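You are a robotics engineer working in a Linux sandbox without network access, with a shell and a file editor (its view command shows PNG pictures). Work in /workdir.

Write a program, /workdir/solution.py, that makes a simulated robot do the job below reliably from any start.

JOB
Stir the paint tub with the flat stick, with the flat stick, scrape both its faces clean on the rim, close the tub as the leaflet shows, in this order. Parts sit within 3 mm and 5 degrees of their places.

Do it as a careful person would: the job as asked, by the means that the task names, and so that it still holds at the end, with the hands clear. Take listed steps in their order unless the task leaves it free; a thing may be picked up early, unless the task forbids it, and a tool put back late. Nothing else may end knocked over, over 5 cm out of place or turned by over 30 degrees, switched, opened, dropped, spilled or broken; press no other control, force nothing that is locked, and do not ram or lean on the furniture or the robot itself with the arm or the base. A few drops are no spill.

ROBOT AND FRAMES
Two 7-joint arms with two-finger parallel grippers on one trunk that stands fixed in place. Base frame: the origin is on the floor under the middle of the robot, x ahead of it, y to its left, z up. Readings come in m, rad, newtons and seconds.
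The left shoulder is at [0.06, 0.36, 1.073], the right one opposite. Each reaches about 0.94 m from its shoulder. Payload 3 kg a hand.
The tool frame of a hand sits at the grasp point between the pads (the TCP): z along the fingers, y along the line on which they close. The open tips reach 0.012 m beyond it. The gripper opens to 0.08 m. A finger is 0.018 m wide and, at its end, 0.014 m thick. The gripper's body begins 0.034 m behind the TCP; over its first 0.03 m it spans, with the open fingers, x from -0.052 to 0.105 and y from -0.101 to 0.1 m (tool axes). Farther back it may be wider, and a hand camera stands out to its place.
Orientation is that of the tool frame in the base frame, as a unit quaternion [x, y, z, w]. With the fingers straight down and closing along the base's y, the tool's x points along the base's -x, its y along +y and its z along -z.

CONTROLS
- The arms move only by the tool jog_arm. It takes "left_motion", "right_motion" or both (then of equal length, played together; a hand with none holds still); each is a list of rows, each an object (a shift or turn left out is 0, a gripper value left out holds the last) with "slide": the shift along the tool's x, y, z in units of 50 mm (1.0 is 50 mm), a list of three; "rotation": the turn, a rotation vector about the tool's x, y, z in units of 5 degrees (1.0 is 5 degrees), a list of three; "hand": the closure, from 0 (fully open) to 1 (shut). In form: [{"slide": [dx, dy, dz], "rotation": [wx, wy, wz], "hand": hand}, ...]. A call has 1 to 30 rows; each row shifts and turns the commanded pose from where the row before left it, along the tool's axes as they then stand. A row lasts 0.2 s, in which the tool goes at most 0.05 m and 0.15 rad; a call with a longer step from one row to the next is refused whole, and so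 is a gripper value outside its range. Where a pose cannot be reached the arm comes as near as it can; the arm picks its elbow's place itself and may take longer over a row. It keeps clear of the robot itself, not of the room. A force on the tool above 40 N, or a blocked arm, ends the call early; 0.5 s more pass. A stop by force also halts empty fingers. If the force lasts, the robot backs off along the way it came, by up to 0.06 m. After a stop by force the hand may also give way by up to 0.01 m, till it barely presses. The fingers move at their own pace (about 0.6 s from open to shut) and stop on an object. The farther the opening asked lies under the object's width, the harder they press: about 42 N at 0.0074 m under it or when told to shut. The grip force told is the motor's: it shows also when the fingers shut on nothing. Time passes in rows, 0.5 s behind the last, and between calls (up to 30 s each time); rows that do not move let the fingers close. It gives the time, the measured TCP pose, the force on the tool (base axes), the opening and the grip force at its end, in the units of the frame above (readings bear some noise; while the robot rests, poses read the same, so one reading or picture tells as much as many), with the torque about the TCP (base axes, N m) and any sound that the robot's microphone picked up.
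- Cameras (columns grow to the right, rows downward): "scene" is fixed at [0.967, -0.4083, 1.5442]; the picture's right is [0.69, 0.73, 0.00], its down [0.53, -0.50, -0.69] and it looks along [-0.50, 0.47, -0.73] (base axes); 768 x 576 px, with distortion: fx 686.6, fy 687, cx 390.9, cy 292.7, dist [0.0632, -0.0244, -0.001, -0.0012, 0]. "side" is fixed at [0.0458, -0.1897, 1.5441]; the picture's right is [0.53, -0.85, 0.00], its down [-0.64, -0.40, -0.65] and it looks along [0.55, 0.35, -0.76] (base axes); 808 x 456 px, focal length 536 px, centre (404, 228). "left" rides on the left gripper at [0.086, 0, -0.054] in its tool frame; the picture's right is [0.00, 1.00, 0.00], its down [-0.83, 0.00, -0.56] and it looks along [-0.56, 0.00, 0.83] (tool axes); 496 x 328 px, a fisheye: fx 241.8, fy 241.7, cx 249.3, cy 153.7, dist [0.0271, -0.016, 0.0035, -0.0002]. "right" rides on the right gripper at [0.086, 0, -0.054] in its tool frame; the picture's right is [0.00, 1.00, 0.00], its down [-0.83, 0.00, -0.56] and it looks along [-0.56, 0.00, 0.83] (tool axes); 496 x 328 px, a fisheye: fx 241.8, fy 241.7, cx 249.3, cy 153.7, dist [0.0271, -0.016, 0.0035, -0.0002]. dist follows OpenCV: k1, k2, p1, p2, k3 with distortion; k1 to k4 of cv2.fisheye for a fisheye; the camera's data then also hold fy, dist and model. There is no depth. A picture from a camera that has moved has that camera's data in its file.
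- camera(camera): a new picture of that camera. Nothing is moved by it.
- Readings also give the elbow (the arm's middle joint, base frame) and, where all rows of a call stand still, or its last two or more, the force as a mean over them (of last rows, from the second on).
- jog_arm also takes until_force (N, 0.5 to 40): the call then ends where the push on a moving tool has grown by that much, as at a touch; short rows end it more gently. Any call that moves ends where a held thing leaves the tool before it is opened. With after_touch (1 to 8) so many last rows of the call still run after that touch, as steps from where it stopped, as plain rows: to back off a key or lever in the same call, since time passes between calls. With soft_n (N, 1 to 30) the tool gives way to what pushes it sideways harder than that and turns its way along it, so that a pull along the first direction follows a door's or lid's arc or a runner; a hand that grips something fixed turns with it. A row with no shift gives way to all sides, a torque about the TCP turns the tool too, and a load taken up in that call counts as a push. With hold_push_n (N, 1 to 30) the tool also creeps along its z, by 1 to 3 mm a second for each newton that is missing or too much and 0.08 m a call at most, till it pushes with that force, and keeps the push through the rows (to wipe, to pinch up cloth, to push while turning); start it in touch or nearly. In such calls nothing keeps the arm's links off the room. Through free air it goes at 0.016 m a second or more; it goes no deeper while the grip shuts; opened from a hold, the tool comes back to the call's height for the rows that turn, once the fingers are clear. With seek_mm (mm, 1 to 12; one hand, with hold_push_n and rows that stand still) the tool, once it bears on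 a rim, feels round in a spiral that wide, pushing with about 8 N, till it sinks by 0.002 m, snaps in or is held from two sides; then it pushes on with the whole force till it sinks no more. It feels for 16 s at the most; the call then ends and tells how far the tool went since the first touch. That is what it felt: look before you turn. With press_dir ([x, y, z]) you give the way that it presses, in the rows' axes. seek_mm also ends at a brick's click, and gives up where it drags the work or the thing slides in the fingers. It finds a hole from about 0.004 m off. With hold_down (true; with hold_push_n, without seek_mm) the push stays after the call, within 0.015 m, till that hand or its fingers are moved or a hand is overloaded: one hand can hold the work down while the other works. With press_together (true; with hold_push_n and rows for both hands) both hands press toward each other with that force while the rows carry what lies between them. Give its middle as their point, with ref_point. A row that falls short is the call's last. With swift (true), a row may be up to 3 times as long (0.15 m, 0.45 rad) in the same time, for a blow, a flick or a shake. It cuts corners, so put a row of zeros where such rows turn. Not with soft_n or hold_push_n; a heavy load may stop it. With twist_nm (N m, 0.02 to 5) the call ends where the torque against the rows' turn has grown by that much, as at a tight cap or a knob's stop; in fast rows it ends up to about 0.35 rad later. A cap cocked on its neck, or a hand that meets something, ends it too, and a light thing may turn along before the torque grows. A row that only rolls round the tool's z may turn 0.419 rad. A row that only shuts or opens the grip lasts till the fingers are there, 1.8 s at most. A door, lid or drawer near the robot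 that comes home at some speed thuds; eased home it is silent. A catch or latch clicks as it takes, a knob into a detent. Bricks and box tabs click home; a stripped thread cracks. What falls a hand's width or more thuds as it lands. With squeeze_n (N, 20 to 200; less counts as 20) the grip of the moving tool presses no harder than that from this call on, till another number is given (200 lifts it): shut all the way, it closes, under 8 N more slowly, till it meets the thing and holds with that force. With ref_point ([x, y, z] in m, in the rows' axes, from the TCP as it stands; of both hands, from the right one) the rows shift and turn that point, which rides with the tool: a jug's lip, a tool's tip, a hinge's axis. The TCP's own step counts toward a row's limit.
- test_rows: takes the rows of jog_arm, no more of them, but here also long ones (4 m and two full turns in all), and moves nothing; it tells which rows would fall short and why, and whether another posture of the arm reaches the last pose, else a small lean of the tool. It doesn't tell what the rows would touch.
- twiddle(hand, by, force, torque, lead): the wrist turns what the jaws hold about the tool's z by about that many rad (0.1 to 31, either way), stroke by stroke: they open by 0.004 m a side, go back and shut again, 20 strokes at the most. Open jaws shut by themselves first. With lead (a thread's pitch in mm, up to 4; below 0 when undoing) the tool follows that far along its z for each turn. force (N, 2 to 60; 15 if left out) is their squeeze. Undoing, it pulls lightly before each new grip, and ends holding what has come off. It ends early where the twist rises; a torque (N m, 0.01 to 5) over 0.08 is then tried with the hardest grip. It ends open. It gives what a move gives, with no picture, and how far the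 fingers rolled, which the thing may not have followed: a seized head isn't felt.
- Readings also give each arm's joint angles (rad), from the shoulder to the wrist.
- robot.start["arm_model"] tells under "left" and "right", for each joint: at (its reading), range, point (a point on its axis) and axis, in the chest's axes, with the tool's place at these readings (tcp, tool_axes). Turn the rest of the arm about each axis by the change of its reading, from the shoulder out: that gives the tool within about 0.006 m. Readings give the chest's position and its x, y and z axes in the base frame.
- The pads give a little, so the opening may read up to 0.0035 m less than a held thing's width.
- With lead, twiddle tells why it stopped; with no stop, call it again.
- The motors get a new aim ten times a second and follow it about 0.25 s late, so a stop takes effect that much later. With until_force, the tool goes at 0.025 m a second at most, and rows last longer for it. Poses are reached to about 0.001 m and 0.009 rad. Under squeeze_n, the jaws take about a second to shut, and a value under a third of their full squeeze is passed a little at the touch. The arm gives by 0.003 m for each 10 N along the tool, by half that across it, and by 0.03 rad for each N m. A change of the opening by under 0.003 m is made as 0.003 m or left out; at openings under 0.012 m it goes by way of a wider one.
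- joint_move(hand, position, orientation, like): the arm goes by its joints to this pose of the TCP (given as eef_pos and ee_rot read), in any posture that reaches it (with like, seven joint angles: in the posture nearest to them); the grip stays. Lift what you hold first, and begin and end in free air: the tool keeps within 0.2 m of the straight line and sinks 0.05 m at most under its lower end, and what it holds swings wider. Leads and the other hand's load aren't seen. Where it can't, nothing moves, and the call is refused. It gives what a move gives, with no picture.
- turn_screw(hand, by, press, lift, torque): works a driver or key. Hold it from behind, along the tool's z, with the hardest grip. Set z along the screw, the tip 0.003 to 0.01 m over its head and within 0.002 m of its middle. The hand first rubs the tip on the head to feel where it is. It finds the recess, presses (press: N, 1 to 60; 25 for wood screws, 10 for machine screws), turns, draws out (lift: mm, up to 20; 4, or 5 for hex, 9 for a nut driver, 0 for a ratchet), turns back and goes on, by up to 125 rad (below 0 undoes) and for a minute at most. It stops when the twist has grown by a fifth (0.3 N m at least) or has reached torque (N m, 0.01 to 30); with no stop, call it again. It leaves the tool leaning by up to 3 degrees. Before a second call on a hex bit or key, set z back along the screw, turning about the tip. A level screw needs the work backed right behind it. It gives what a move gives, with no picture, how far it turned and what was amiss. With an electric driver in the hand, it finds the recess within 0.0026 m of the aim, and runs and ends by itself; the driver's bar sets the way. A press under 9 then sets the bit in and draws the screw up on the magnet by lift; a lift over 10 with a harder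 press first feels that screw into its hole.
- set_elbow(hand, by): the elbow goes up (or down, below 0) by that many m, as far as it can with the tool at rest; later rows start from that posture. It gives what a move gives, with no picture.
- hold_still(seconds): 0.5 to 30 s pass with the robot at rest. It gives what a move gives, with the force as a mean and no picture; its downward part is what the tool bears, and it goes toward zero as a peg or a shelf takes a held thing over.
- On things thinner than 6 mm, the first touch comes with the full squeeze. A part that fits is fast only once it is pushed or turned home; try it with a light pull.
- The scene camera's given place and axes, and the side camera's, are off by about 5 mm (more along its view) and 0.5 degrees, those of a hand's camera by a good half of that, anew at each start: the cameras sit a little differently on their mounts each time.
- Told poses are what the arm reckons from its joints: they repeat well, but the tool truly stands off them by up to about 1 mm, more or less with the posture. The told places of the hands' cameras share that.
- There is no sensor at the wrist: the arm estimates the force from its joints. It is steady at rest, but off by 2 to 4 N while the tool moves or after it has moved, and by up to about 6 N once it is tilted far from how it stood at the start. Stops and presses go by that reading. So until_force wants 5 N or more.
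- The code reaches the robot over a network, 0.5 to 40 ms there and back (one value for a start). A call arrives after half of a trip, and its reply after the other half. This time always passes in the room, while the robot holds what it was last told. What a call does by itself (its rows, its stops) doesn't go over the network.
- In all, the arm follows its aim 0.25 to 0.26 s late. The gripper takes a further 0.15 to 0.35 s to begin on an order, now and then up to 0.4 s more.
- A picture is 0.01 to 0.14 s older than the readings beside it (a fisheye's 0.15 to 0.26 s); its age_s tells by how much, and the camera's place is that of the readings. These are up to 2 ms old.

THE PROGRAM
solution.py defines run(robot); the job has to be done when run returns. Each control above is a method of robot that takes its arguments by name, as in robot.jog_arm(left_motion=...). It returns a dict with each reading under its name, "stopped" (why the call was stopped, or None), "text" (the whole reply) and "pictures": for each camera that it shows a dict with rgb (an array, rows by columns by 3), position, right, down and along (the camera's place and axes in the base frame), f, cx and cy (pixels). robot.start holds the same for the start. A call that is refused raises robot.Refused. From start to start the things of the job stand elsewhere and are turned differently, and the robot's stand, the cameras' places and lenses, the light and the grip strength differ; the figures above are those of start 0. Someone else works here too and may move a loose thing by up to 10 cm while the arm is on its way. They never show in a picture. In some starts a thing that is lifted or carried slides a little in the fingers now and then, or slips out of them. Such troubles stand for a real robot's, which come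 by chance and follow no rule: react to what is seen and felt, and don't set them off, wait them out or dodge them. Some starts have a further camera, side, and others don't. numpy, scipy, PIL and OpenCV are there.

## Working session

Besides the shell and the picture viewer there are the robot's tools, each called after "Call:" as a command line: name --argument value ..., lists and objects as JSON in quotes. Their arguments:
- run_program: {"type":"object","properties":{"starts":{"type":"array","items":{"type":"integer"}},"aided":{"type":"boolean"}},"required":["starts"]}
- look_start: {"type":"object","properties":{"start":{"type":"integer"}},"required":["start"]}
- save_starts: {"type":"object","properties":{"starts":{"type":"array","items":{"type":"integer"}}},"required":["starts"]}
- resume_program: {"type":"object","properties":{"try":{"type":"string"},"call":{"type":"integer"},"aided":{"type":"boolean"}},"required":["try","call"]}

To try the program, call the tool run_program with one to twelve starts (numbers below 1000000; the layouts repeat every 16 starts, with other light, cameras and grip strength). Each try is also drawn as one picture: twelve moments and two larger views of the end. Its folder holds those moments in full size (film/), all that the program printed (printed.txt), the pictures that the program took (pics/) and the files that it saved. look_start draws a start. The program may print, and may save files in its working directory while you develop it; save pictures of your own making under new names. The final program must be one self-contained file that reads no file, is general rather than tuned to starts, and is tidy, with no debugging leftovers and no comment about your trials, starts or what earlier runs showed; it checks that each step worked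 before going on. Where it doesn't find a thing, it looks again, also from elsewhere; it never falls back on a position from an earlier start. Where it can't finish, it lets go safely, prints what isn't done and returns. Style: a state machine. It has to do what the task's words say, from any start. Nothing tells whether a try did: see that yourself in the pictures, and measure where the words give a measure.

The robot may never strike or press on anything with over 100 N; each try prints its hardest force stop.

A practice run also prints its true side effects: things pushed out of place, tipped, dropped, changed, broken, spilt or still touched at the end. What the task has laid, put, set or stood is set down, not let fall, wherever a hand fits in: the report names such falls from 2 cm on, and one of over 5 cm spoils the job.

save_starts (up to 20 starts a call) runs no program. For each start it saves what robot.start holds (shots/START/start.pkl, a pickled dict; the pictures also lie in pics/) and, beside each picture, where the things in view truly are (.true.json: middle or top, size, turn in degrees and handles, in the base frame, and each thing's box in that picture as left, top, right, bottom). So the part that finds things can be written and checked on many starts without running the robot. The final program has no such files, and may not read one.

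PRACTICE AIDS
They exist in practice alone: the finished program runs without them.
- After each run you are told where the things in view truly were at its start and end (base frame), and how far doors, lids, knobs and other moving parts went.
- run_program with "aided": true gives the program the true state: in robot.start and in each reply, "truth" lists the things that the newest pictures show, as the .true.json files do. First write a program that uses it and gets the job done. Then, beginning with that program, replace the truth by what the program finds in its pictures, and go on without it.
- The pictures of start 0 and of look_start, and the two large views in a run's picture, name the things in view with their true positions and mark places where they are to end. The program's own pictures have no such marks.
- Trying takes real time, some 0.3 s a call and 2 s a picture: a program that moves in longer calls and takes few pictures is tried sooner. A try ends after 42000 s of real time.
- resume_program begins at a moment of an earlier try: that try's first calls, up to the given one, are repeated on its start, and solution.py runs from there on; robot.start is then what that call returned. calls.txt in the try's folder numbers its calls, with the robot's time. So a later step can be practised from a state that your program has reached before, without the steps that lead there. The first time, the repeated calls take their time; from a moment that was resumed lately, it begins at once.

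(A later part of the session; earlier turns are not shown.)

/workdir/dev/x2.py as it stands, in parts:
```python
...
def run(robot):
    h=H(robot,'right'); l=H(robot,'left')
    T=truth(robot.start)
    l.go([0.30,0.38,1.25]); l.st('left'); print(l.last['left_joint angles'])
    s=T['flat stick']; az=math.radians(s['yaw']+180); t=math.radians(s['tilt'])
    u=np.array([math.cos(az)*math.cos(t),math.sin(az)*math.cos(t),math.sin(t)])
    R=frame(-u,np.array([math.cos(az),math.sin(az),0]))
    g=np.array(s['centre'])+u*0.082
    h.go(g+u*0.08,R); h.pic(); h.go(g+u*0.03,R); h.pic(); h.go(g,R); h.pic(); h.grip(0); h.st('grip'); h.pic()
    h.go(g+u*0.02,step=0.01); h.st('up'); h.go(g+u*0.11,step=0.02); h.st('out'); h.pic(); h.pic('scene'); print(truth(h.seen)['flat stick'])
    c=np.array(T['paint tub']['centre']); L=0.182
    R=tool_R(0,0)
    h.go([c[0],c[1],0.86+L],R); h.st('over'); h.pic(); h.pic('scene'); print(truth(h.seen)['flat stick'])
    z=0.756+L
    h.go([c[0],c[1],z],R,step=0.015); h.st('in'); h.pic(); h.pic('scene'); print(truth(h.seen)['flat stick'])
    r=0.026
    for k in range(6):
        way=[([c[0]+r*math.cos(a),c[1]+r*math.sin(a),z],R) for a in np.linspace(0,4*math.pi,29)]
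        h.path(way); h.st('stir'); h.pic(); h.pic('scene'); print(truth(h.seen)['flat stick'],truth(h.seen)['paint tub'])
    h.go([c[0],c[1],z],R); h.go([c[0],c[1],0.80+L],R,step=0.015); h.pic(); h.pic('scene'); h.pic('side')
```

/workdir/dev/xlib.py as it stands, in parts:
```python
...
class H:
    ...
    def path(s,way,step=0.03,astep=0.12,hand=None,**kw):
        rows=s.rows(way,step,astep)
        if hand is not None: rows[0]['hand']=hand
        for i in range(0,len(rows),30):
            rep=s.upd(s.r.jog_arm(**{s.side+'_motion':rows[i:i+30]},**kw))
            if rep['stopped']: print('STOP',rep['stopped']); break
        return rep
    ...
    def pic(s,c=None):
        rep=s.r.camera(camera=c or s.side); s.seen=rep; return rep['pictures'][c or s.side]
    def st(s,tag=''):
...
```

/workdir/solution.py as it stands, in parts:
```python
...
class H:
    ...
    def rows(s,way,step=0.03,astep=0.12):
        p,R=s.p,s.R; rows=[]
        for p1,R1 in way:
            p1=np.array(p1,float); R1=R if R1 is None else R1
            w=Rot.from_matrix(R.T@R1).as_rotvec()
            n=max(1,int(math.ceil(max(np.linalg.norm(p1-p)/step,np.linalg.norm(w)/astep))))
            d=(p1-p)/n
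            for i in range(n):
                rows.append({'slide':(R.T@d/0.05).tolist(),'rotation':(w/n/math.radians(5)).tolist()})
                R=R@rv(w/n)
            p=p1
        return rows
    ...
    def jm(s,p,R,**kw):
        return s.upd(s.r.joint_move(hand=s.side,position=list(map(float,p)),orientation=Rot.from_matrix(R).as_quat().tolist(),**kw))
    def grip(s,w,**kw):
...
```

View /workdir/my/m.png

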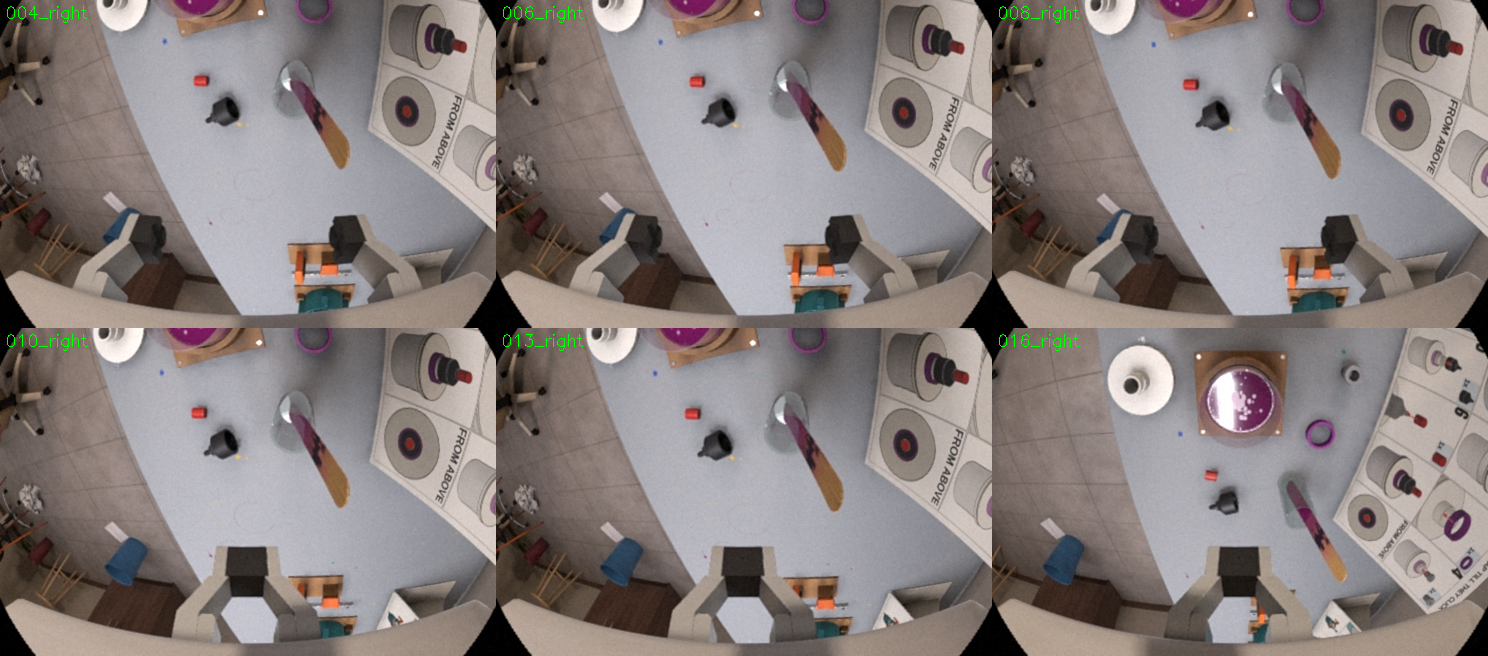

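```bash
cd /workdir; mkdir -p src; cat > src/10_base.py <<'EOF'
import itertools
import math

import cv2
import numpy as np
from scipy import ndimage
from scipy.optimize import least_squares
from scipy.spatial.transform import Rotation

# ---------------------------------------------------------------- geometry

X, Y, Z = np.eye(3)
DEG = math.pi / 180


def unit(v):
    v = np.asarray(v, float)
    return v / np.maximum(np.linalg.norm(v, axis=-1, keepdims=True), 1e-12)


def norm(v):
    return float(np.linalg.norm(v))


def rot(v):
    return Rotation.from_rotvec(v).as_matrix()


def rotvec(R):
    return Rotation.from_matrix(R).as_rotvec()


def angle(a, b):
    return math.acos(np.clip(unit(a) @ unit(b), -1, 1))


def heading(a):
    return np.array([math.cos(a), math.sin(a), 0.0])


def pose(p=(0, 0, 0), R=np.eye(3)):
    T = np.eye(4)
    T[:3, :3], T[:3, 3] = R, p
    return T


def frame(p, z, y=None):
    """The pose at p with this z axis and a y axis as near to y as may be."""
    z = unit(z)
    if y is None:
        y = Y if abs(z[1]) < 0.9 else X
    y = unit(y - z * (y @ z))
    return pose(p, np.column_stack([np.cross(y, z), y, z]))


def spin(v):
    return pose(R=rot(v))


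def shifted(T, d):
    T = T.copy()
    T[..., :3, 3] += d
    return T


def inv(T):
    return np.linalg.inv(T)


def apply(T, points):
    return points @ np.swapaxes(T[..., :3, :3], -1, -2) + T[..., None, :3, 3]


def between(A, B, s):
    """The pose at the fraction s of the straight way from A to B."""
    turn = rotvec(A[:3, :3].T @ B[:3, :3])
    return pose(A[:3, 3] + s * (B[:3, 3] - A[:3, 3]), A[:3, :3] @ rot(turn * s))


def apart(A, B):
    """Distance and angle between two poses."""
    return norm(B[:3, 3] - A[:3, 3]), norm(rotvec(A[:3, :3].T @ B[:3, :3]))


def divide(way, step, turn):
    """The poses after the first along a polyline of poses, at most step and turn apart."""
    out = []
    for A, B in zip(way, way[1:]):
        d, a = apart(A, B)
        n = max(1, math.ceil(max(d / step, a / turn)))
        out += [between(A, B, (i + 1) / n) for i in range(n)]
    return out


class Trouble(Exception):
    """A step did not work out; the state machine looks again and retries."""


EOF
cat > src/20_arm.py <<'EOF'
# ---------------------------------------------------------------- arm model

def balls(xs, ys, zs, r):
    return np.array([[x, y, z, r] for x in xs for y in ys for z in zs])


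HAND_BALLS = np.vstack([
    balls([-0.016, 0.016], np.linspace(-0.086, 0.086, 9), [-0.05, -0.072], 0.016),
    balls([0], np.linspace(-0.072, 0.072, 5), [-0.1, -0.125], 0.034),
    balls([-0.044], [-0.012, 0.012], [-0.042, -0.06, -0.078], 0.009),
    balls([0.088], [0], [-0.054], 0.022),
    balls([0.075], [0], [-0.08], 0.02),
    balls([0.055], [0], [-0.105], 0.02),
    balls([0], [0], [-0.15, -0.185, -0.215, -0.24], 0.053),
])


def finger_balls(opening):
    """Balls that cover both fingers at this opening, in the tool frame."""
    half = opening / 2
    out = []
    for s in (-1, 1):
        out += [balls([-0.006, 0.006], [s * (half + 0.003), s * (half + 0.011)], [0.009, 0.001], 0.003),
                balls([0], [s * (half + 0.012)], [-0.008], 0.011),
                balls([0], [s * (half + 0.022)], [-0.024], 0.013)]
    return np.vstack(out)


def place_balls(T, local):
    centres = apply(T, local[:, :3])
    radii = np.broadcast_to(local[:, 3:], centres.shape[:-1] + (1,))
    return np.concatenate([centres, radii], -1)


class Arm:
    """Forward and inverse kinematics of one arm, for many postures at once."""

    def __init__(self, model, chest):
        self.zero = np.array(model["at"])
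        self.low, self.high = np.array(model["range"]).T
        self.points = np.array(model["point"]) + chest
        self.axes = unit(model["axis"])
        x, y, z = model["tool_axes"]
        self.tool = frame(np.array(model["tcp"]) + chest, np.array(z), np.array(y))
        self.cross = np.array([np.cross(np.eye(3), a) for a in self.axes])
        self.shoulder, _, upper, elbow, wrist = self.points[:5]
        back = self.axes[4] * np.sign(self.axes[4] @ (elbow - wrist))
        hinge, side = self.axes[3], self.axes[5]
        self.link_balls = [
            (2, np.array([[*(self.shoulder + s * (upper - self.shoulder)), 0.07] for s in (0.3, 0.6, 0.9)]
                         + [[*(elbow + s * hinge), 0.062] for s in (-0.055, 0.055)])),
            (4, np.array([[*(wrist + s * back), 0.06] for s in (0, 0.17, 0.24, 0.31)]
                         + [[*(wrist + s * back + t * side), 0.052]
                            for s in (0, 0.06, 0.12) for t in (-0.075, 0.075)]))]

    def links(self, q):
        d = np.atleast_2d(q) - self.zero
        T, out = np.eye(4), []
        for i, K in enumerate(self.cross):
            J = np.tile(np.eye(4), (len(d), 1, 1))
            J[:, :3, :3] += np.sin(d[:, i, None, None]) * K + (1 - np.cos(d[:, i, None, None])) * (K @ K)
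            J[:, :3, 3] = self.points[i] - J[:, :3, :3] @ self.points[i]
            T = T @ J
            out.append(T)
        return out

    def forward(self, q):
        return self.links(q)[-1] @ self.tool

    def arm_balls(self, q):
        links = self.links(q)
        return np.concatenate([place_balls(links[i], b) for i, b in self.link_balls], 1)

    def solve(self, goals, seeds, rounds=30):
        """Damped least squares from the seeds. Gives the postures and which of them reach."""
        q = np.array(seeds, float)
        for k in range(rounds + 1):
            links = self.links(q)
            T = links[-1] @ self.tool
            error = np.hstack([goals[:, :3, 3] - T[:, :3, 3],
                               0.3 * rotvec(goals[:, :3, :3] @ np.swapaxes(T[:, :3, :3], 1, 2))])
            size = np.linalg.norm(error, axis=1)
            if k == rounds or size.max() < 1e-4:
                return q, size < 5e-4
            J = np.empty((len(q), 6, 7))
            for i, L in enumerate(links):
                axis = L[:, :3, :3] @ self.axes[i]
                point = L[:, :3, :3] @ self.points[i] + L[:, :3, 3]
                J[:, :3, i], J[:, 3:, i] = np.cross(axis, T[:, :3, 3] - point), 0.3 * axis
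            Jt = np.swapaxes(J, 1, 2)
            damping = (1e-5 + 0.02 * size)[:, None, None] * np.eye(6)
            step = (Jt @ np.linalg.solve(J @ Jt + damping, error[..., None]))[..., 0]
            step /= np.maximum(1, np.abs(step).max(1, keepdims=True) / 0.5)
            q = np.clip(q + step, self.low, self.high)

    def seeds(self, goal):
        """Elbow-up postures that face the goal, with several swivels and turns of the wrist."""
        reach = goal[:3, 3] - 0.2 * goal[:3, 2] - self.shoulder
        sign = self.axes[0][2]
        base = sign * math.atan2(reach[1], reach[0])
        out = np.array([[base - 0.6 * s, 0.3, s, 1.7, 0, 1.1, 0] for s in (0, -0.7, 0.7)])
        rolls = []
        for q, T in zip(out, self.forward(out)):
            x = T[:3, :3].T @ goal[:3, 0]
            roll = sign * math.atan2(x[1], x[0])
            rolls.append([[*q[:6], r] for r in (roll - 2 * math.pi, roll, roll + 2 * math.pi)
                          if self.low[6] - 0.7 < r < self.high[6] + 0.7])
        return np.clip(sum(rolls, []), self.low, self.high)

    def slack(self, q):
        """How far (rad) postures are from a joint's stop, a straight elbow or a straight wrist."""
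        q = np.atleast_2d(q)
        stops = np.minimum(q - self.low, self.high - q).min(1)
        return np.minimum(stops, q[:, 3] - 0.55)


EOF
cat > src/30_camera.py <<'EOF'
# ---------------------------------------------------------------- cameras

class View:
    """One picture with the model of the camera that took it."""

    def __init__(self, picture, tool=None):
        self.rgb = np.asarray(picture["rgb"], np.float32)
        self.height, self.width = self.rgb.shape[:2]
        self.focal = np.array([picture["f"], picture.get("fy", picture["f"])])
        self.centre = np.array([picture["cx"], picture["cy"]])
        self.dist = np.array(picture.get("dist", np.zeros(5)), float)
        self.fisheye = picture.get("model") == "fisheye"
        self.told = frame(picture["position"], picture["along"], np.array(picture["down"]))
        self.pose = self.told
        self.tool = tool

    @property
    def eye(self):
        return self.pose[:3, 3]

    def bend(self, t):
        k = self.dist
        return t * (1 + t ** 2 * (k[0] + t ** 2 * (k[1] + t ** 2 * (k[2] + t ** 2 * k[3]))))

    def project(self, points):
        c = (np.asarray(points) - self.eye) @ self.pose[:3, :3]
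        if self.fisheye:
            r = np.maximum(np.hypot(c[..., 0], c[..., 1]), 1e-9)
            flat = c[..., :2] * (self.bend(np.minimum(np.arctan2(r, c[..., 2]), 1.6)) / r)[..., None]
        else:
            k1, k2, p1, p2, k3 = self.dist
            x, y = np.moveaxis(np.clip(c[..., :2] / np.maximum(c[..., 2:], 1e-6), -1.2, 1.2), -1, 0)
            r2 = x * x + y * y
            g = 1 + r2 * (k1 + r2 * (k2 + r2 * k3))
            flat = np.stack([x * g + 2 * p1 * x * y + p2 * (r2 + 2 * x * x),
                             y * g + p1 * (r2 + 2 * y * y) + 2 * p2 * x * y], -1)
        return flat * self.focal + self.centre

    def rays(self, pixels):
        flat = (np.asarray(pixels, float) - self.centre) / self.focal
        if self.fisheye:
            r = np.maximum(np.linalg.norm(flat, axis=-1, keepdims=True), 1e-9)
            t = r
            for _ in range(5):
                t = t * r / self.bend(t)
            c = np.concatenate([flat / r * np.sin(t), np.cos(t)], -1)
        else:
            ideal = flat
            for _ in range(5):
                r2 = (ideal ** 2).sum(-1, keepdims=True)
                ideal = flat / (1 + r2 * (self.dist[0] + r2 * self.dist[1]))
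            c = unit(np.concatenate([ideal, np.ones_like(r2)], -1))
        return c @ self.pose[:3, :3].T

    def on_plane(self, pixels, z):
        d = self.rays(pixels)
        return self.eye + d * ((z - self.eye[2]) / np.minimum(d[..., 2], -1e-3))[..., None]


EOF
cat > dev/ov.py <<'EOF'
import sys,pickle; sys.path.insert(0,'/workdir')
exec(open('/workdir/src/10_base.py').read()+open('/workdir/src/20_arm.py').read()+open('/workdir/src/30_camera.py').read())
ims=[]
for i,cam in ((10,'scene'),(15,'scene'),(8,'scene'),(12,'side')):
    s=pickle.load(open(f'/workdir/shots/{i}/start.pkl','rb'))
    v=View(s['pictures'][cam]); im=np.ascontiguousarray(v.rgb[:,:,::-1]).astype(np.uint8)
    for side in('left','right'):
        a=Arm(s['arm_model'][side],np.array(s['chest position']))
        q=np.array([s[side+'_joint angles']]); T=a.forward(q)[0]
        B=np.vstack([a.arm_balls(q)[0],place_balls(T,np.vstack([HAND_BALLS,finger_balls(0.08)]))])
        m=np.zeros(im.shape[:2],np.uint8)
        for b in B:
            u=v.project(b[:3]); r=b[3]/((b[:3]-v.eye)@v.pose[:3,2])*v.focal[0]
            if r>0: cv2.circle(m,tuple(np.round(u).astype(int)),int(r),255,-1)
        cv2.drawContours(im,cv2.findContours(m,cv2.RETR_LIST,cv2.CHAIN_APPROX_NONE)[0],-1,(0,255,0),1)
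    ims.append(cv2.copyMakeBorder(im,0,max(0,576-im.shape[0]),0,0,0)[:576,:768])
cv2.imwrite('/workdir/my/m.png',np.vstack([np.hstack(ims[:2]),np.hstack(ims[2:])]))
# ik check
import time
G=np.array([frame([0.7,0.0,0.76],-Z,heading(a)) for a in np.linspace(0,6.28,12)])
for g in G:
    S=a.seeds(g); t=time.time(); q,ok=a.solve(np.repeat(g[None],len(S),0),S); print(ok,np.round(a.slack(q),2),round(time.time()-t,3), np.round(q[0],2), np.round(S[0],2))
EOF
python3 dev/ov.py
```

```text
[False  True  True False False] [0.  0.  0.2 0.  0. ] 0.012 [-0.09  1.3   0.93  1.26 -1.07  1.09 -3.65] [ 0.51  0.3   0.    1.7   0.    1.1  -3.65]
[ True  True  True] [0.56 0.68 0.36] 0.002 [ 0.51  1.01 -0.    1.32  0.    0.81  1.51] [0.51 0.3  0.   1.7  0.   1.1  1.51]
[ True  True  True] [0.72 0.68 0.68] 0.002 [ 0.51  1.01 -0.    1.32  0.    0.81  0.94] [0.51 0.3  0.   1.7  0.   1.1  0.94]
[ True  True  True] [0.72 0.68 0.68] 0.002 [ 0.51  1.01 -0.    1.32  0.    0.81  0.37] [0.51 0.3  0.   1.7  0.   1.1  0.37]
[ True  True  True] [0.72 0.68 0.68] 0.002 [ 0.51  1.01 -0.    1.32  0.    0.81 -0.2 ] [ 0.51  0.3   0.    1.7   0.    1.1  -0.2 ]
[ True  True  True] [0.72 0.68 0.68] 0.002 [ 0.51  1.01 -0.    1.32  0.    0.81 -0.77] [ 0.51  0.3   0.    1.7   0.    1.1  -0.77]
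[ True  True  True] [0.72 0.68 0.68] 0.002 [ 0.51  1.01 -0.    1.32  0.    0.81 -1.34] [ 0.51  0.3   0.    1.7   0.    1.1  -1.34]
[ True  True  True] [0.72 0.68 0.68] 0.002 [ 0.51  1.01  0.    1.32  0.    0.81 -1.91] [ 0.51  0.3   0.    1.7   0.    1.1  -1.91]
[ True  True  True] [0.72 0.68 0.68] 0.002 [ 0.51  1.01  0.    1.32  0.    0.81 -2.48] [ 0.51  0.3   0.    1.7   0.    1.1  -2.48]
[ True  True  True] [0.59 0.39 0.68] 0.002 [ 0.51  1.01 -0.    1.32  0.    0.81 -3.06] [ 0.51  0.3   0.    1.7   0.    1.1  -3.06]
[ True False False False  True] [0.02 0.   0.   0.   0.23] 0.011 [ 0.51  1.01 -0.    1.32  0.    0.81 -3.63] [ 0.51  0.3   0.    1.7   0.    1.1  -3.63]
[False  True  True False False] [0.   0.   0.19 0.   0.  ] 0.011 [-0.09  1.3   0.93  1.26 -1.06  1.08 -3.65] [ 0.51  0.3   0.    1.7   0.    1.1  -3.65]
```

View /workdir/my/m.png

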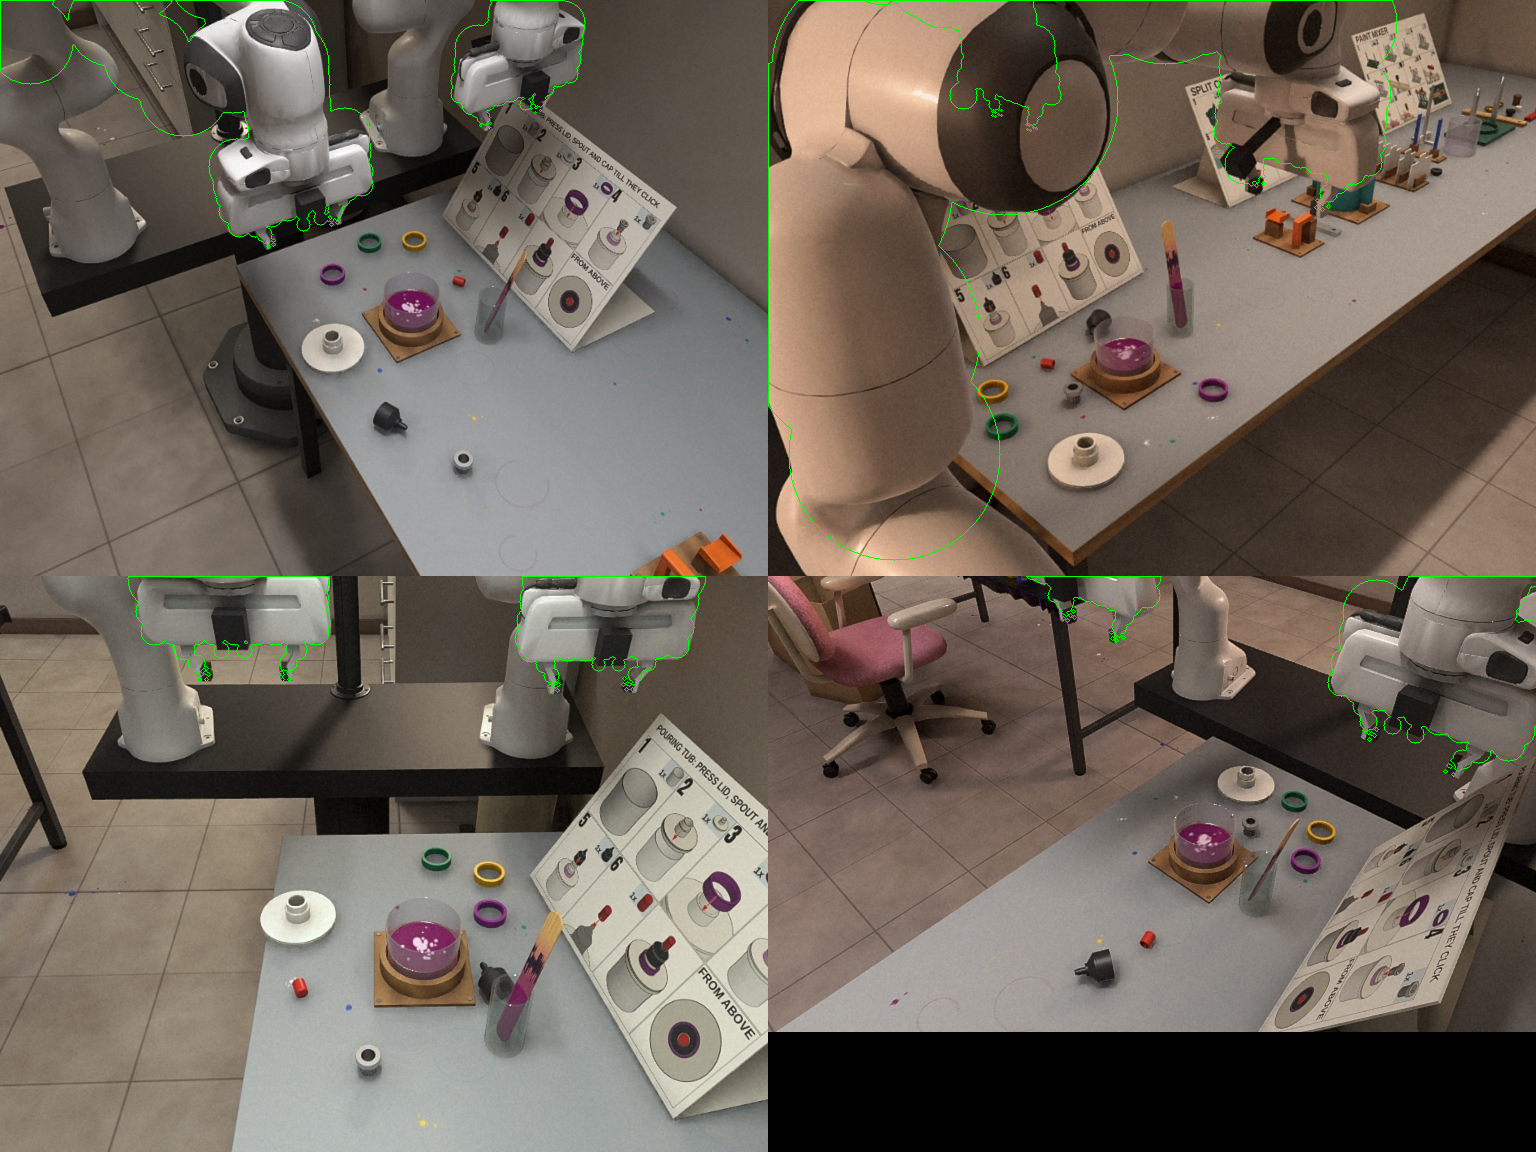

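```bash
cd /workdir; cat > dev/common.py <<'EOF'
import sys,pickle,glob,json,os,time
for f in sorted(glob.glob('/workdir/src/[0-9]*.py')): exec(compile(open(f).read(),f,'exec'))
def start(i): return pickle.load(open(f'/workdir/shots/{i}/start.pkl','rb'))
def true(i):
    d={}
    for f in glob.glob(f'/workdir/shots/{i}/pics/*.true.json'):
        for t in json.load(open(f))['things']: d[t['name']]=t
    return d
def loadpic(f):
    j=json.load(open(f[:-4]+'.json')); j['rgb']=cv2.imread(f)[:,:,::-1]; return j
def bgr(v): return np.ascontiguousarray(np.clip(v.rgb[:,:,::-1],0,255)).astype(np.uint8)
np.set_printoptions(precision=4,suppress=True,linewidth=200)
EOF
cat > dev/t1.py <<'EOF'
exec(open('/workdir/dev/common.py').read())
ims=[]
for i,cam in ((10,'scene'),(4,'scene'),(1,'side'),(6,'side')):
    s=start(i); v=View(s['pictures'][cam]); T=true(i)
    xs,ys=np.meshgrid(np.arange(0.1,1.3,0.002),np.arange(0.8,-0.3,-0.002))
    u=v.project(np.stack([xs,ys,0*xs+0.74],-1)).astype(np.float32)
    im=cv2.remap(bgr(v),u[...,0],u[...,1],cv2.INTER_LINEAR)
    for x in np.arange(0.2,1.3,0.1): cv2.line(im,(int((x-0.1)/0.002),0),(int((x-0.1)/0.002),8),(0,255,0)); cv2.putText(im,'%.1f'%x,(int((x-0.1)/0.002)-10,20),0,0.4,(0,255,0))
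    for y in np.arange(-0.2,0.8,0.1): cv2.line(im,(0,int((0.8-y)/0.002)),(600,int((0.8-y)/0.002)),(0,155,0)); cv2.putText(im,'%.1f'%y,(0,int((0.8-y)/0.002)),0,0.4,(0,255,0))
    L=T['leaflet']; P=pose(L['centre'],rot(Z*L['yaw']*DEG))
    c=apply(P,np.array([[-.21,-.0965,0],[.21,-.0965,0],[.21,.0965,0],[-.21,.0965,0]]))
    cv2.polylines(im,[np.int32(np.c_[(c[:,0]-0.1)/0.002,(0.8-c[:,1])/0.002])],True,(0,0,255))
    print(i,T['paint tub']['centre'])
    ims.append(im)
cv2.imwrite('/workdir/my/m.png',np.vstack([np.hstack(ims[:2]),np.hstack(ims[2:])]))
# leaflet top edge from two views
def tri(vs,us):
    A=np.zeros((3,3));b=np.zeros(3)
    for v,u in zip(vs,us):
        d=v.rays(u); M=np.eye(3)-np.outer(d,d); A+=M;b+=M@v.eye
    return np.linalg.solve(A,b)
for i,us in ((7,[(483,72),(405,275),(662,425)]),(2,[(539,114),(455,281),(667,447)]),(4,[(714,122),(412,172),(603,292)])):
    s=start(i); v=View(s['pictures']['scene']); L=true(i)['leaflet']; P=pose([*L['centre'][:2],0.74],rot(Z*L['yaw']*DEG))
    print(apply(inv(P),np.array([v.on_plane(us[0],1.005),v.on_plane(us[1],0.742),v.on_plane(us[2],0.742)])))
EOF
python3 dev/t1.py
```

```text
10 [0.56, 0.068, 0.786]
4 [0.61, 0.118, 0.786]
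1 [0.51, 0.018, 0.786]
6 [0.61, 0.018, 0.786]
[[-0.2277  0.0636  0.265 ]
 [-0.2153 -0.0955  0.002 ]
 [ 0.2037 -0.0835  0.002 ]]
[[-0.1996  0.0373  0.265 ]
 [-0.206  -0.1023  0.002 ]
 [ 0.2069 -0.1026  0.002 ]]
[[ 0.2102  0.0298  0.265 ]
 [-0.2036 -0.107   0.002 ]
 [ 0.208  -0.1042  0.002 ]]
```

View /workdir/my/m.png

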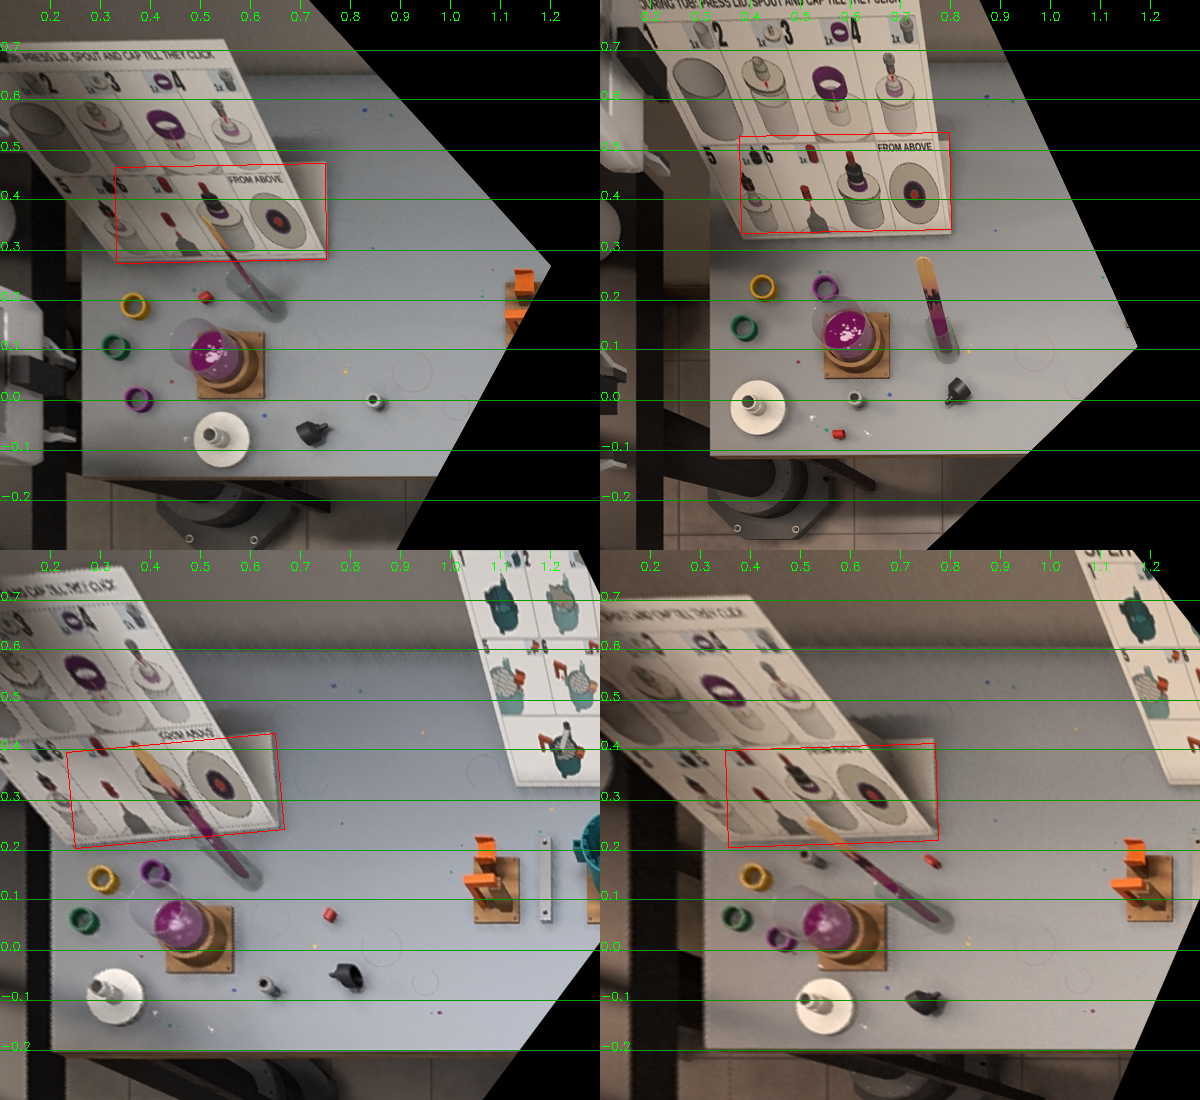

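```bash
cd /workdir; cat > src/40_world.py <<'EOF'
# ---------------------------------------------------------------- the things and the room

TABLE = 0.74
STICK_LENGTH, STICK_WIDTH = 0.2, 0.025
LEAFLET_HALF, LEAFLET_RISE, LEAFLET_RUN, LEAFLET_DEPTH = 0.21, 0.265, 0.135, 0.195

# Each round thing is a stack of cylinders (from, to, radius) along its own z, which starts at its foot.
STACKS = {
    "tub": [(-0.006, 0.0, 0.092), (0.0, 0.026, 0.062), (0.0, 0.08, 0.051)],
    "glass": [(0.0, 0.1, 0.024)],
    "stick": [(0.0, 0.2, 0.0125)],
    "lid": [(0.0, 0.012, 0.0545), (0.012, 0.041, 0.018)],
    "ring": [(0.0, 0.013, 0.024)],
    "sieve": [(0.0, 0.024, 0.0105), (0.024, 0.03, 0.015)],
    "spout": [(0.0, 0.03, 0.0205), (0.03, 0.037, 0.013), (0.037, 0.051, 0.005)],
    "cap": [(0.0, 0.021, 0.0085)],
}


def kind_of(name):
    return name.split()[-1]


def cover(name):
    """Balls that cover a thing, in its own frame."""
    out = []
    for low, high, radius in STACKS[kind_of(name)]:
        r = min(radius, (high - low) / 2)
        around = [0 * X] if radius - r < 0.002 else [(radius - r) * heading(a * 30 * DEG) for a in range(12)]
        for z in np.linspace(low + r, high - r, math.ceil((high - low - 2 * r) / (1.5 * r)) + 1):
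            out += [[*(p + z * Z), r] for p in around]
    return np.array(out)


class World:
    """Where things were last seen, and how far balls stay from them."""

    def __init__(self):
        self.things = {}
        self.leaflet = None
        self.wall = 0.58

    def gap_to_things(self, spheres, skip=()):
        p, r = spheres[..., :3], spheres[..., 3]
        gap = self.wall - p[..., 1]
        for name, T in self.things.items():
            if name in skip:
                continue
            d = p - T[:3, 3]
            h = d @ T[:3, 2]
            out = np.sqrt(np.maximum((d * d).sum(-1) - h * h, 0))
            for low, high, radius in STACKS[kind_of(name)]:
                a, b = out - radius, np.maximum(low - h, h - high)
                inside = np.minimum(np.maximum(a, b), 0)
                gap = np.minimum(gap, np.hypot(np.maximum(a, 0), np.maximum(b, 0)) + inside)
        if self.leaflet is not None:
            x, y, z = np.moveaxis((p - self.leaflet[:3, 3]) @ self.leaflet[:3, :3], -1, 0)
            front = (z * LEAFLET_RUN - y * LEAFLET_RISE) / math.hypot(LEAFLET_RUN, LEAFLET_RISE)
            sides = [np.abs(x) - LEAFLET_HALF, front, z - LEAFLET_RISE, y - LEAFLET_DEPTH]
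            gap = np.minimum(gap, np.maximum.reduce(sides) - 0.004)
        return (gap - r).min(-1)

    @staticmethod
    def gap_to_table(spheres):
        return (spheres[..., 2] - spheres[..., 3] - TABLE).min(-1)

    def gap(self, spheres, skip=()):
        return np.minimum(self.gap_to_things(spheres, skip), self.gap_to_table(spheres))


EOF
cat > src/50_hand.py <<'EOF'
# ---------------------------------------------------------------- moving a hand

OPEN = 0.08


class Hand:
    """One arm with its gripper and camera."""

    def __init__(self, robot, side, world, readings):
        self.robot, self.side, self.world, self.readings = robot, side, world, readings
        self.arm = Arm(robot.start["arm_model"][side], np.array(robot.start["chest position"]))
        self.other = None
        self.load = None
        self.in_hand = None
        self.opening = OPEN
        self.random = np.random.default_rng(0)

    def read(self, name):
        return np.array(self.readings[f"{self.side}_{name}"], float)

    @property
    def pose(self):
        return pose(self.read("eef_pos"), Rotation.from_quat(self.read("ee_rot")).as_matrix())

    @property
    def joints(self):
        return self.read("joint angles")

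    @property
    def width(self):
        return float(self.read("width"))

    def call(self, control, **arguments):
        reply = getattr(self.robot, control)(**arguments)
        self.readings.update(reply)
        return reply

    # -- clearance

    def body(self, q):
        """Balls of the whole arm in these postures, with what the hand holds."""
        local = [HAND_BALLS, finger_balls(self.opening)]
        if self.load:
            local.append(place_balls(self.in_hand, cover(self.load)))
        return np.concatenate([self.arm.arm_balls(q), place_balls(self.arm.forward(q), np.vstack(local))], 1)

    def gap_to_robot(self, spheres):
        """Distance from the other arm and from the mast between the two."""
        other = self.other.body(self.other.joints)[0]
        hand = self.other.pose[:3, 3] - 0.07 * self.other.pose[:3, 2]
        other = np.vstack([other[other[:, 3] > 0.05], [*hand, 0.115], [*self.other.arm.shoulder, 0.12]])
        d = np.linalg.norm(spheres[..., None, :3] - other[:, :3], axis=-1) - other[:, 3]
        mast = np.hypot(spheres[..., 0], spheres[..., 1]) - 0.08
        return (np.minimum(d.min(-1), mast) - spheres[..., 3]).min(-1)

    def follow(self, ways):
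        """For each way (a row of poses): the best posture to begin in, and the room (m) that it leaves."""
        seeds = [self.arm.seeds(way[0]) for way in ways]
        owner = np.repeat(np.arange(len(ways)), [len(s) for s in seeds])
        q, ok = self.arm.solve(ways[owner, 0], np.vstack(seeds))
        first, room = q, np.where(ok, 1.0, -1.0)
        for k in range(ways.shape[1]):
            live = np.flatnonzero(room > 0)
            if not len(live):
                break
            q = q.copy()
            q[live], ok = self.arm.solve(ways[owner[live], k], q[live], 12)
            links = self.arm.arm_balls(q[live])
            wrist = place_balls(ways[owner[live], k], HAND_BALLS[-4:])
            room[live] = np.minimum.reduce([
                room[live], np.where(ok, 1, -1), 0.1 * self.arm.slack(q[live]), self.world.gap(links) - 0.01,
                self.gap_to_robot(np.concatenate([links, wrist], 1)) - 0.03])
        ease = np.minimum(room, 0.035) - 0.004 * np.abs(first[:, 2]) - 0.001 * np.abs(first[:, 6] - self.joints[6])
        best = [max(np.flatnonzero(owner == i), key=lambda j: ease[j] - (room[j] <= 0)) for i in range(len(ways))]
        return first[best], room[best]

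    # -- moves

    def rows(self, way, step, turn):
        poses = [self.pose] + divide([self.pose, *way], step, turn)
        steps = [inv(A) @ B for A, B in zip(poses, poses[1:])]
        return [{"slide": (D[:3, 3] / 0.05).tolist(), "rotation": (rotvec(D[:3, :3]) / (5 * DEG)).tolist()}
                for D in steps]

    def jog(self, rows, **options):
        return self.call("jog_arm", **{f"{self.side}_motion": rows}, **options)

    def glide(self, *way, step=0.025, turn=0.12, **options):
        """Straight moves through these poses. Raises Trouble where the arm is stopped or falls short."""
        rows = self.rows(way, step, turn)
        for i in range(0, len(rows), 30):
            reply = self.jog(rows[i:i + 30], **options)
            if reply["stopped"]:
                raise Trouble(f"the {self.side} hand was stopped: {reply['stopped']}")
        distance, turned = apart(self.pose, way[-1])
        if distance > 0.006 or turned > 0.05:
            raise Trouble(f"the {self.side} hand fell short by {distance:.3f} m")

    def settle(self, goal, within=0.0004):
        for _ in range(3):
            distance, turned = apart(self.pose, goal)
            if distance < within and turned < 0.008:
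                return
            self.glide(goal, step=0.015)

    def jaws(self, opening, **options):
        self.opening = opening
        return self.jog([{"hand": float(1 - opening / OPEN)}], **options)

    def route_room(self, routes):
        """Clearance of routes in joint space (each a row of postures), apart from their very ends."""
        s = np.linspace(0, 1, 13)[:, None]
        legs = routes[:, :-1, None] * (1 - s) + routes[:, 1:, None] * s
        q = legs.reshape(-1, 7)
        spheres = self.body(q)
        gap = np.minimum(self.world.gap(spheres, skip=(self.load,)),
                         self.gap_to_robot(spheres[:, spheres[0, :, 3] > 0.03]) - 0.02)
        tool = self.arm.forward(q)[:, :3, 3]
        gap = np.minimum(gap, np.linalg.norm(tool[:, :2] - self.arm.shoulder[:2], axis=1) - 0.18)
        gap = gap.reshape(len(routes), -1)
        ends = np.minimum(gap[:, :1], gap[:, -1:])
        return (gap - np.clip(ends - 0.004, 0.002, 0.03)).min(1)

    def travel(self, goal, q):
        """Through free air to the goal, arriving in the posture q."""
        start = self.joints
        route = np.array([start, q])
        if self.route_room(route[None])[0] < 0:
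            route = self.detour(start, q)
        for a, b in zip(route, route[1:]):
            n = math.ceil(max(np.abs(b - a)[:6].max() / 0.9, abs(b[6] - a[6]) / 2.5, 0.01))
            for k in range(1, n + 1):
                via = a + (b - a) * k / n
                T = goal if np.allclose(via, q) else self.arm.forward(via)[0]
                try:
                    reply = self.call("joint_move", hand=self.side, position=T[:3, 3].tolist(),
                                      orientation=Rotation.from_matrix(T[:3, :3]).as_quat().tolist(),
                                      like=via.tolist())
                except self.robot.Refused as refusal:
                    raise Trouble(f"no way for the {self.side} arm: {refusal}") from None
                if reply["stopped"]:
                    raise Trouble(f"the {self.side} arm was stopped: {reply['stopped']}")

    def detour(self, start, end):
        ends = np.array([start, end])
        for spread in (0.0, 0.1, 0.2, 0.35, 0.5):
            lifts = np.array([[0.0, 0.04, 0.08, 0.14, 0.2, 0.28]]).T * Z
            raised = [self.arm.solve(np.array([shifted(T, d) for d in lifts]), np.tile(q, (6, 1)))[0]
                      for T, q in zip(self.arm.forward(ends), ends)]
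            routes = np.array([[start, a, (a + b) / 2, b, end] for a in raised[0] for b in raised[1]])
            routes[:, 2] = np.clip(routes[:, 2] + self.random.normal(0, spread, (len(routes), 7)),
                                   self.arm.low + 0.05, self.arm.high - 0.05)
            routes = routes[self.route_room(routes) >= 0]
            if len(routes):
                route = routes[np.linalg.norm(np.diff(routes, axis=1), axis=2).sum(1).argmin()]
                if not spread:
                    route = np.delete(route, 2, 0)
                return route[np.r_[True, np.abs(np.diff(route, axis=0)).max(1) > 1e-3]]
        raise Trouble(f"no clear way for the {self.side} arm")

    def go(self, goal):
        """Through free air to the goal, in whichever posture is best there."""
        q, room = self.follow(goal[None, None])
        if room[0] <= 0:
            raise Trouble(f"the {self.side} hand cannot get there")
        self.travel(goal, q[0])

    def park(self):
        sign = np.sign(self.arm.shoulder[1])
        goal = frame([0.3, sign * 0.39, 1.25], -Z, Y)
        if apart(self.pose, goal)[0] > 0.02:
            self.travel(goal, self.arm.solve(goal[None], [[0, -0.95, 0, 2.4, 0, 1.7, 0]])[0][0])

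    def look(self):
        return View(self.robot.camera(camera=self.side)["pictures"][self.side], self.pose)


EOF
cat > dev/aid.py <<'EOF'
np.set_printoptions(precision=4,suppress=True,linewidth=200)
NAMES={'flat stick':'stick','paint tub':'tub','purple ring':'ring','sieve':'sieve','tub lid':'lid','spout':'spout','spout cap':'cap','yellow ring':'yellow ring','green ring':'green ring','drip glass':'glass'}
def true_pose(t):
    c=np.array(t['centre']); yaw=t['yaw']*DEG; tilt=t['tilt']*DEG
    if t['name']=='flat stick':
        u=-heading(yaw)*math.cos(tilt)+Z*math.sin(tilt)
        return frame(c-0.1*u,u,-heading(yaw))
    if t['name']=='leaflet':
        R=rot(Z*yaw); return pose(np.array([c[0],c[1],TABLE])-R[:,1]*0.0965,R)
    u=heading(yaw)*math.sin(tilt)+Z*math.cos(tilt)
    return frame(c-u*t['size'][2]/2,u)
def absorb(world,rep):
    for t in rep['truth']:
        if t['name']=='leaflet':
            if t['centre'][0]<0.9: world.leaflet=true_pose(t)
        elif t['name'] in NAMES: world.things[NAMES[t['name']]]=true_pose(t)
def setup(robot):
    w=World(); rd=dict(robot.start)
    if 'arm_model' not in robot.start: robot.start['arm_model']=ARM_MODEL
    L=Hand(robot,'left',w,rd); R=Hand(robot,'right',w,rd); L.other=R; R.other=L
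    absorb(w,robot.start)
    return w,L,R
def st(h,tag=''):
    l=h.readings; k=h.side
    print(tag,'t',l['time_s'],'p',h.pose[:3,3],'F',l[k+'_force'],'M',l[k+'_moment'],'w',h.width,'g',l[k+'_grasp_force'],'stop',l['stopped'], [x for x in l['text'].split('\n') if not x.startswith(('left_','right_','time_s','chest','left joints','right joints'))])
def tr(robot,*names,cam='scene'):
    rep=robot.camera(camera=cam)
    for t in rep['truth']:
        if NAMES.get(t['name']) in names: print('     TRUE',t['name'],t['centre'],t['yaw'],t['tilt'],t['foot_top_z'])
    return rep
MOUNT=frame([0.086,0,-0.054],np.array([-0.56,0,0.83]),np.array([-0.83,0,-0.56]))
def observe(h,target,dist,az,el):
    d=heading(az*DEG)*math.cos(el*DEG)+Z*math.sin(el*DEG)
    best=None
    for roll in (0,180,90,-90):
        C=frame(np.array(target)+d*dist,-d,Z)@spin(Z*roll*DEG); T=C@inv(MOUNT)
        if h.world.gap(place_balls(T,np.vstack([HAND_BALLS,finger_balls(h.opening)])))<0.015: continue
        q,room=h.follow(T[None,None])
        if room[0]>0:
            h.travel(T,q[0]); return h.look()
    print('no view',target,dist,az,el)
EOF
cat > dev/x3.py <<'EOF'
def run(robot):
    w,L,R=setup(robot)
    R.park(); st(R,'park'); print(R.joints)
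    S=w.things['stick']; c=w.things['tub'][:3,3]
    G=S@pose([0,0,0.182])@spin(Y*math.pi)     # tool in world
    way=np.array([G@pose([0,0,-0.06]),G,G@pose([0,0,-0.11])])
    q,room=L.follow(way[None]); print(q,room)
    L.jaws(0.04); L.travel(way[0],q[0]); st(L,'hover'); print(L.joints,q[0]); L.look()
    L.glide(G); print('err',apart(L.pose,G)); L.settle(G); print('err',apart(L.pose,G)); L.look()
    L.jaws(0); st(L,'grip'); L.look()
    L.load='stick'; L.in_hand=inv(G)@S; del w.things['stick']
    L.glide(way[2]); st(L,'out'); L.look(); tr(robot,'stick','glass')
    def at(x,y,z): return frame([c[0]+x,c[1]+y,z+0.182],-Z,Y)
    L.glide(at(0,0,0.86)); st(L,'over'); L.look(); tr(robot,'stick')
    observe(R,[c[0],c[1],0.84],0.25,-90,35)
    L.glide(at(0,0,0.756),step=0.015); st(L,'in'); L.look(); R.look(); tr(robot,'stick','tub')
    r=0.026
    for k in range(6):
        L.glide(*[at(r*math.cos(a),r*math.sin(a),0.756) for a in np.linspace(0,4*math.pi,29)],step=0.03); st(L,'stir'); L.look(); R.look(); tr(robot,'stick','tub')
    L.glide(at(0,0,0.756),at(0,0,0.81),step=0.015); L.look(); R.look()
EOF
cat > dev/mk.sh <<'EOF'
#!/bin/bash
# usage: mk.sh exp.py  -> solution.py = library + aids + experiment
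cd /workdir; cat src/[0-7]*.py dev/aid.py "$@" > solution.py
EOF
chmod +x dev/mk.sh; dev/mk.sh dev/x3.py
```

```text
(no output)
```

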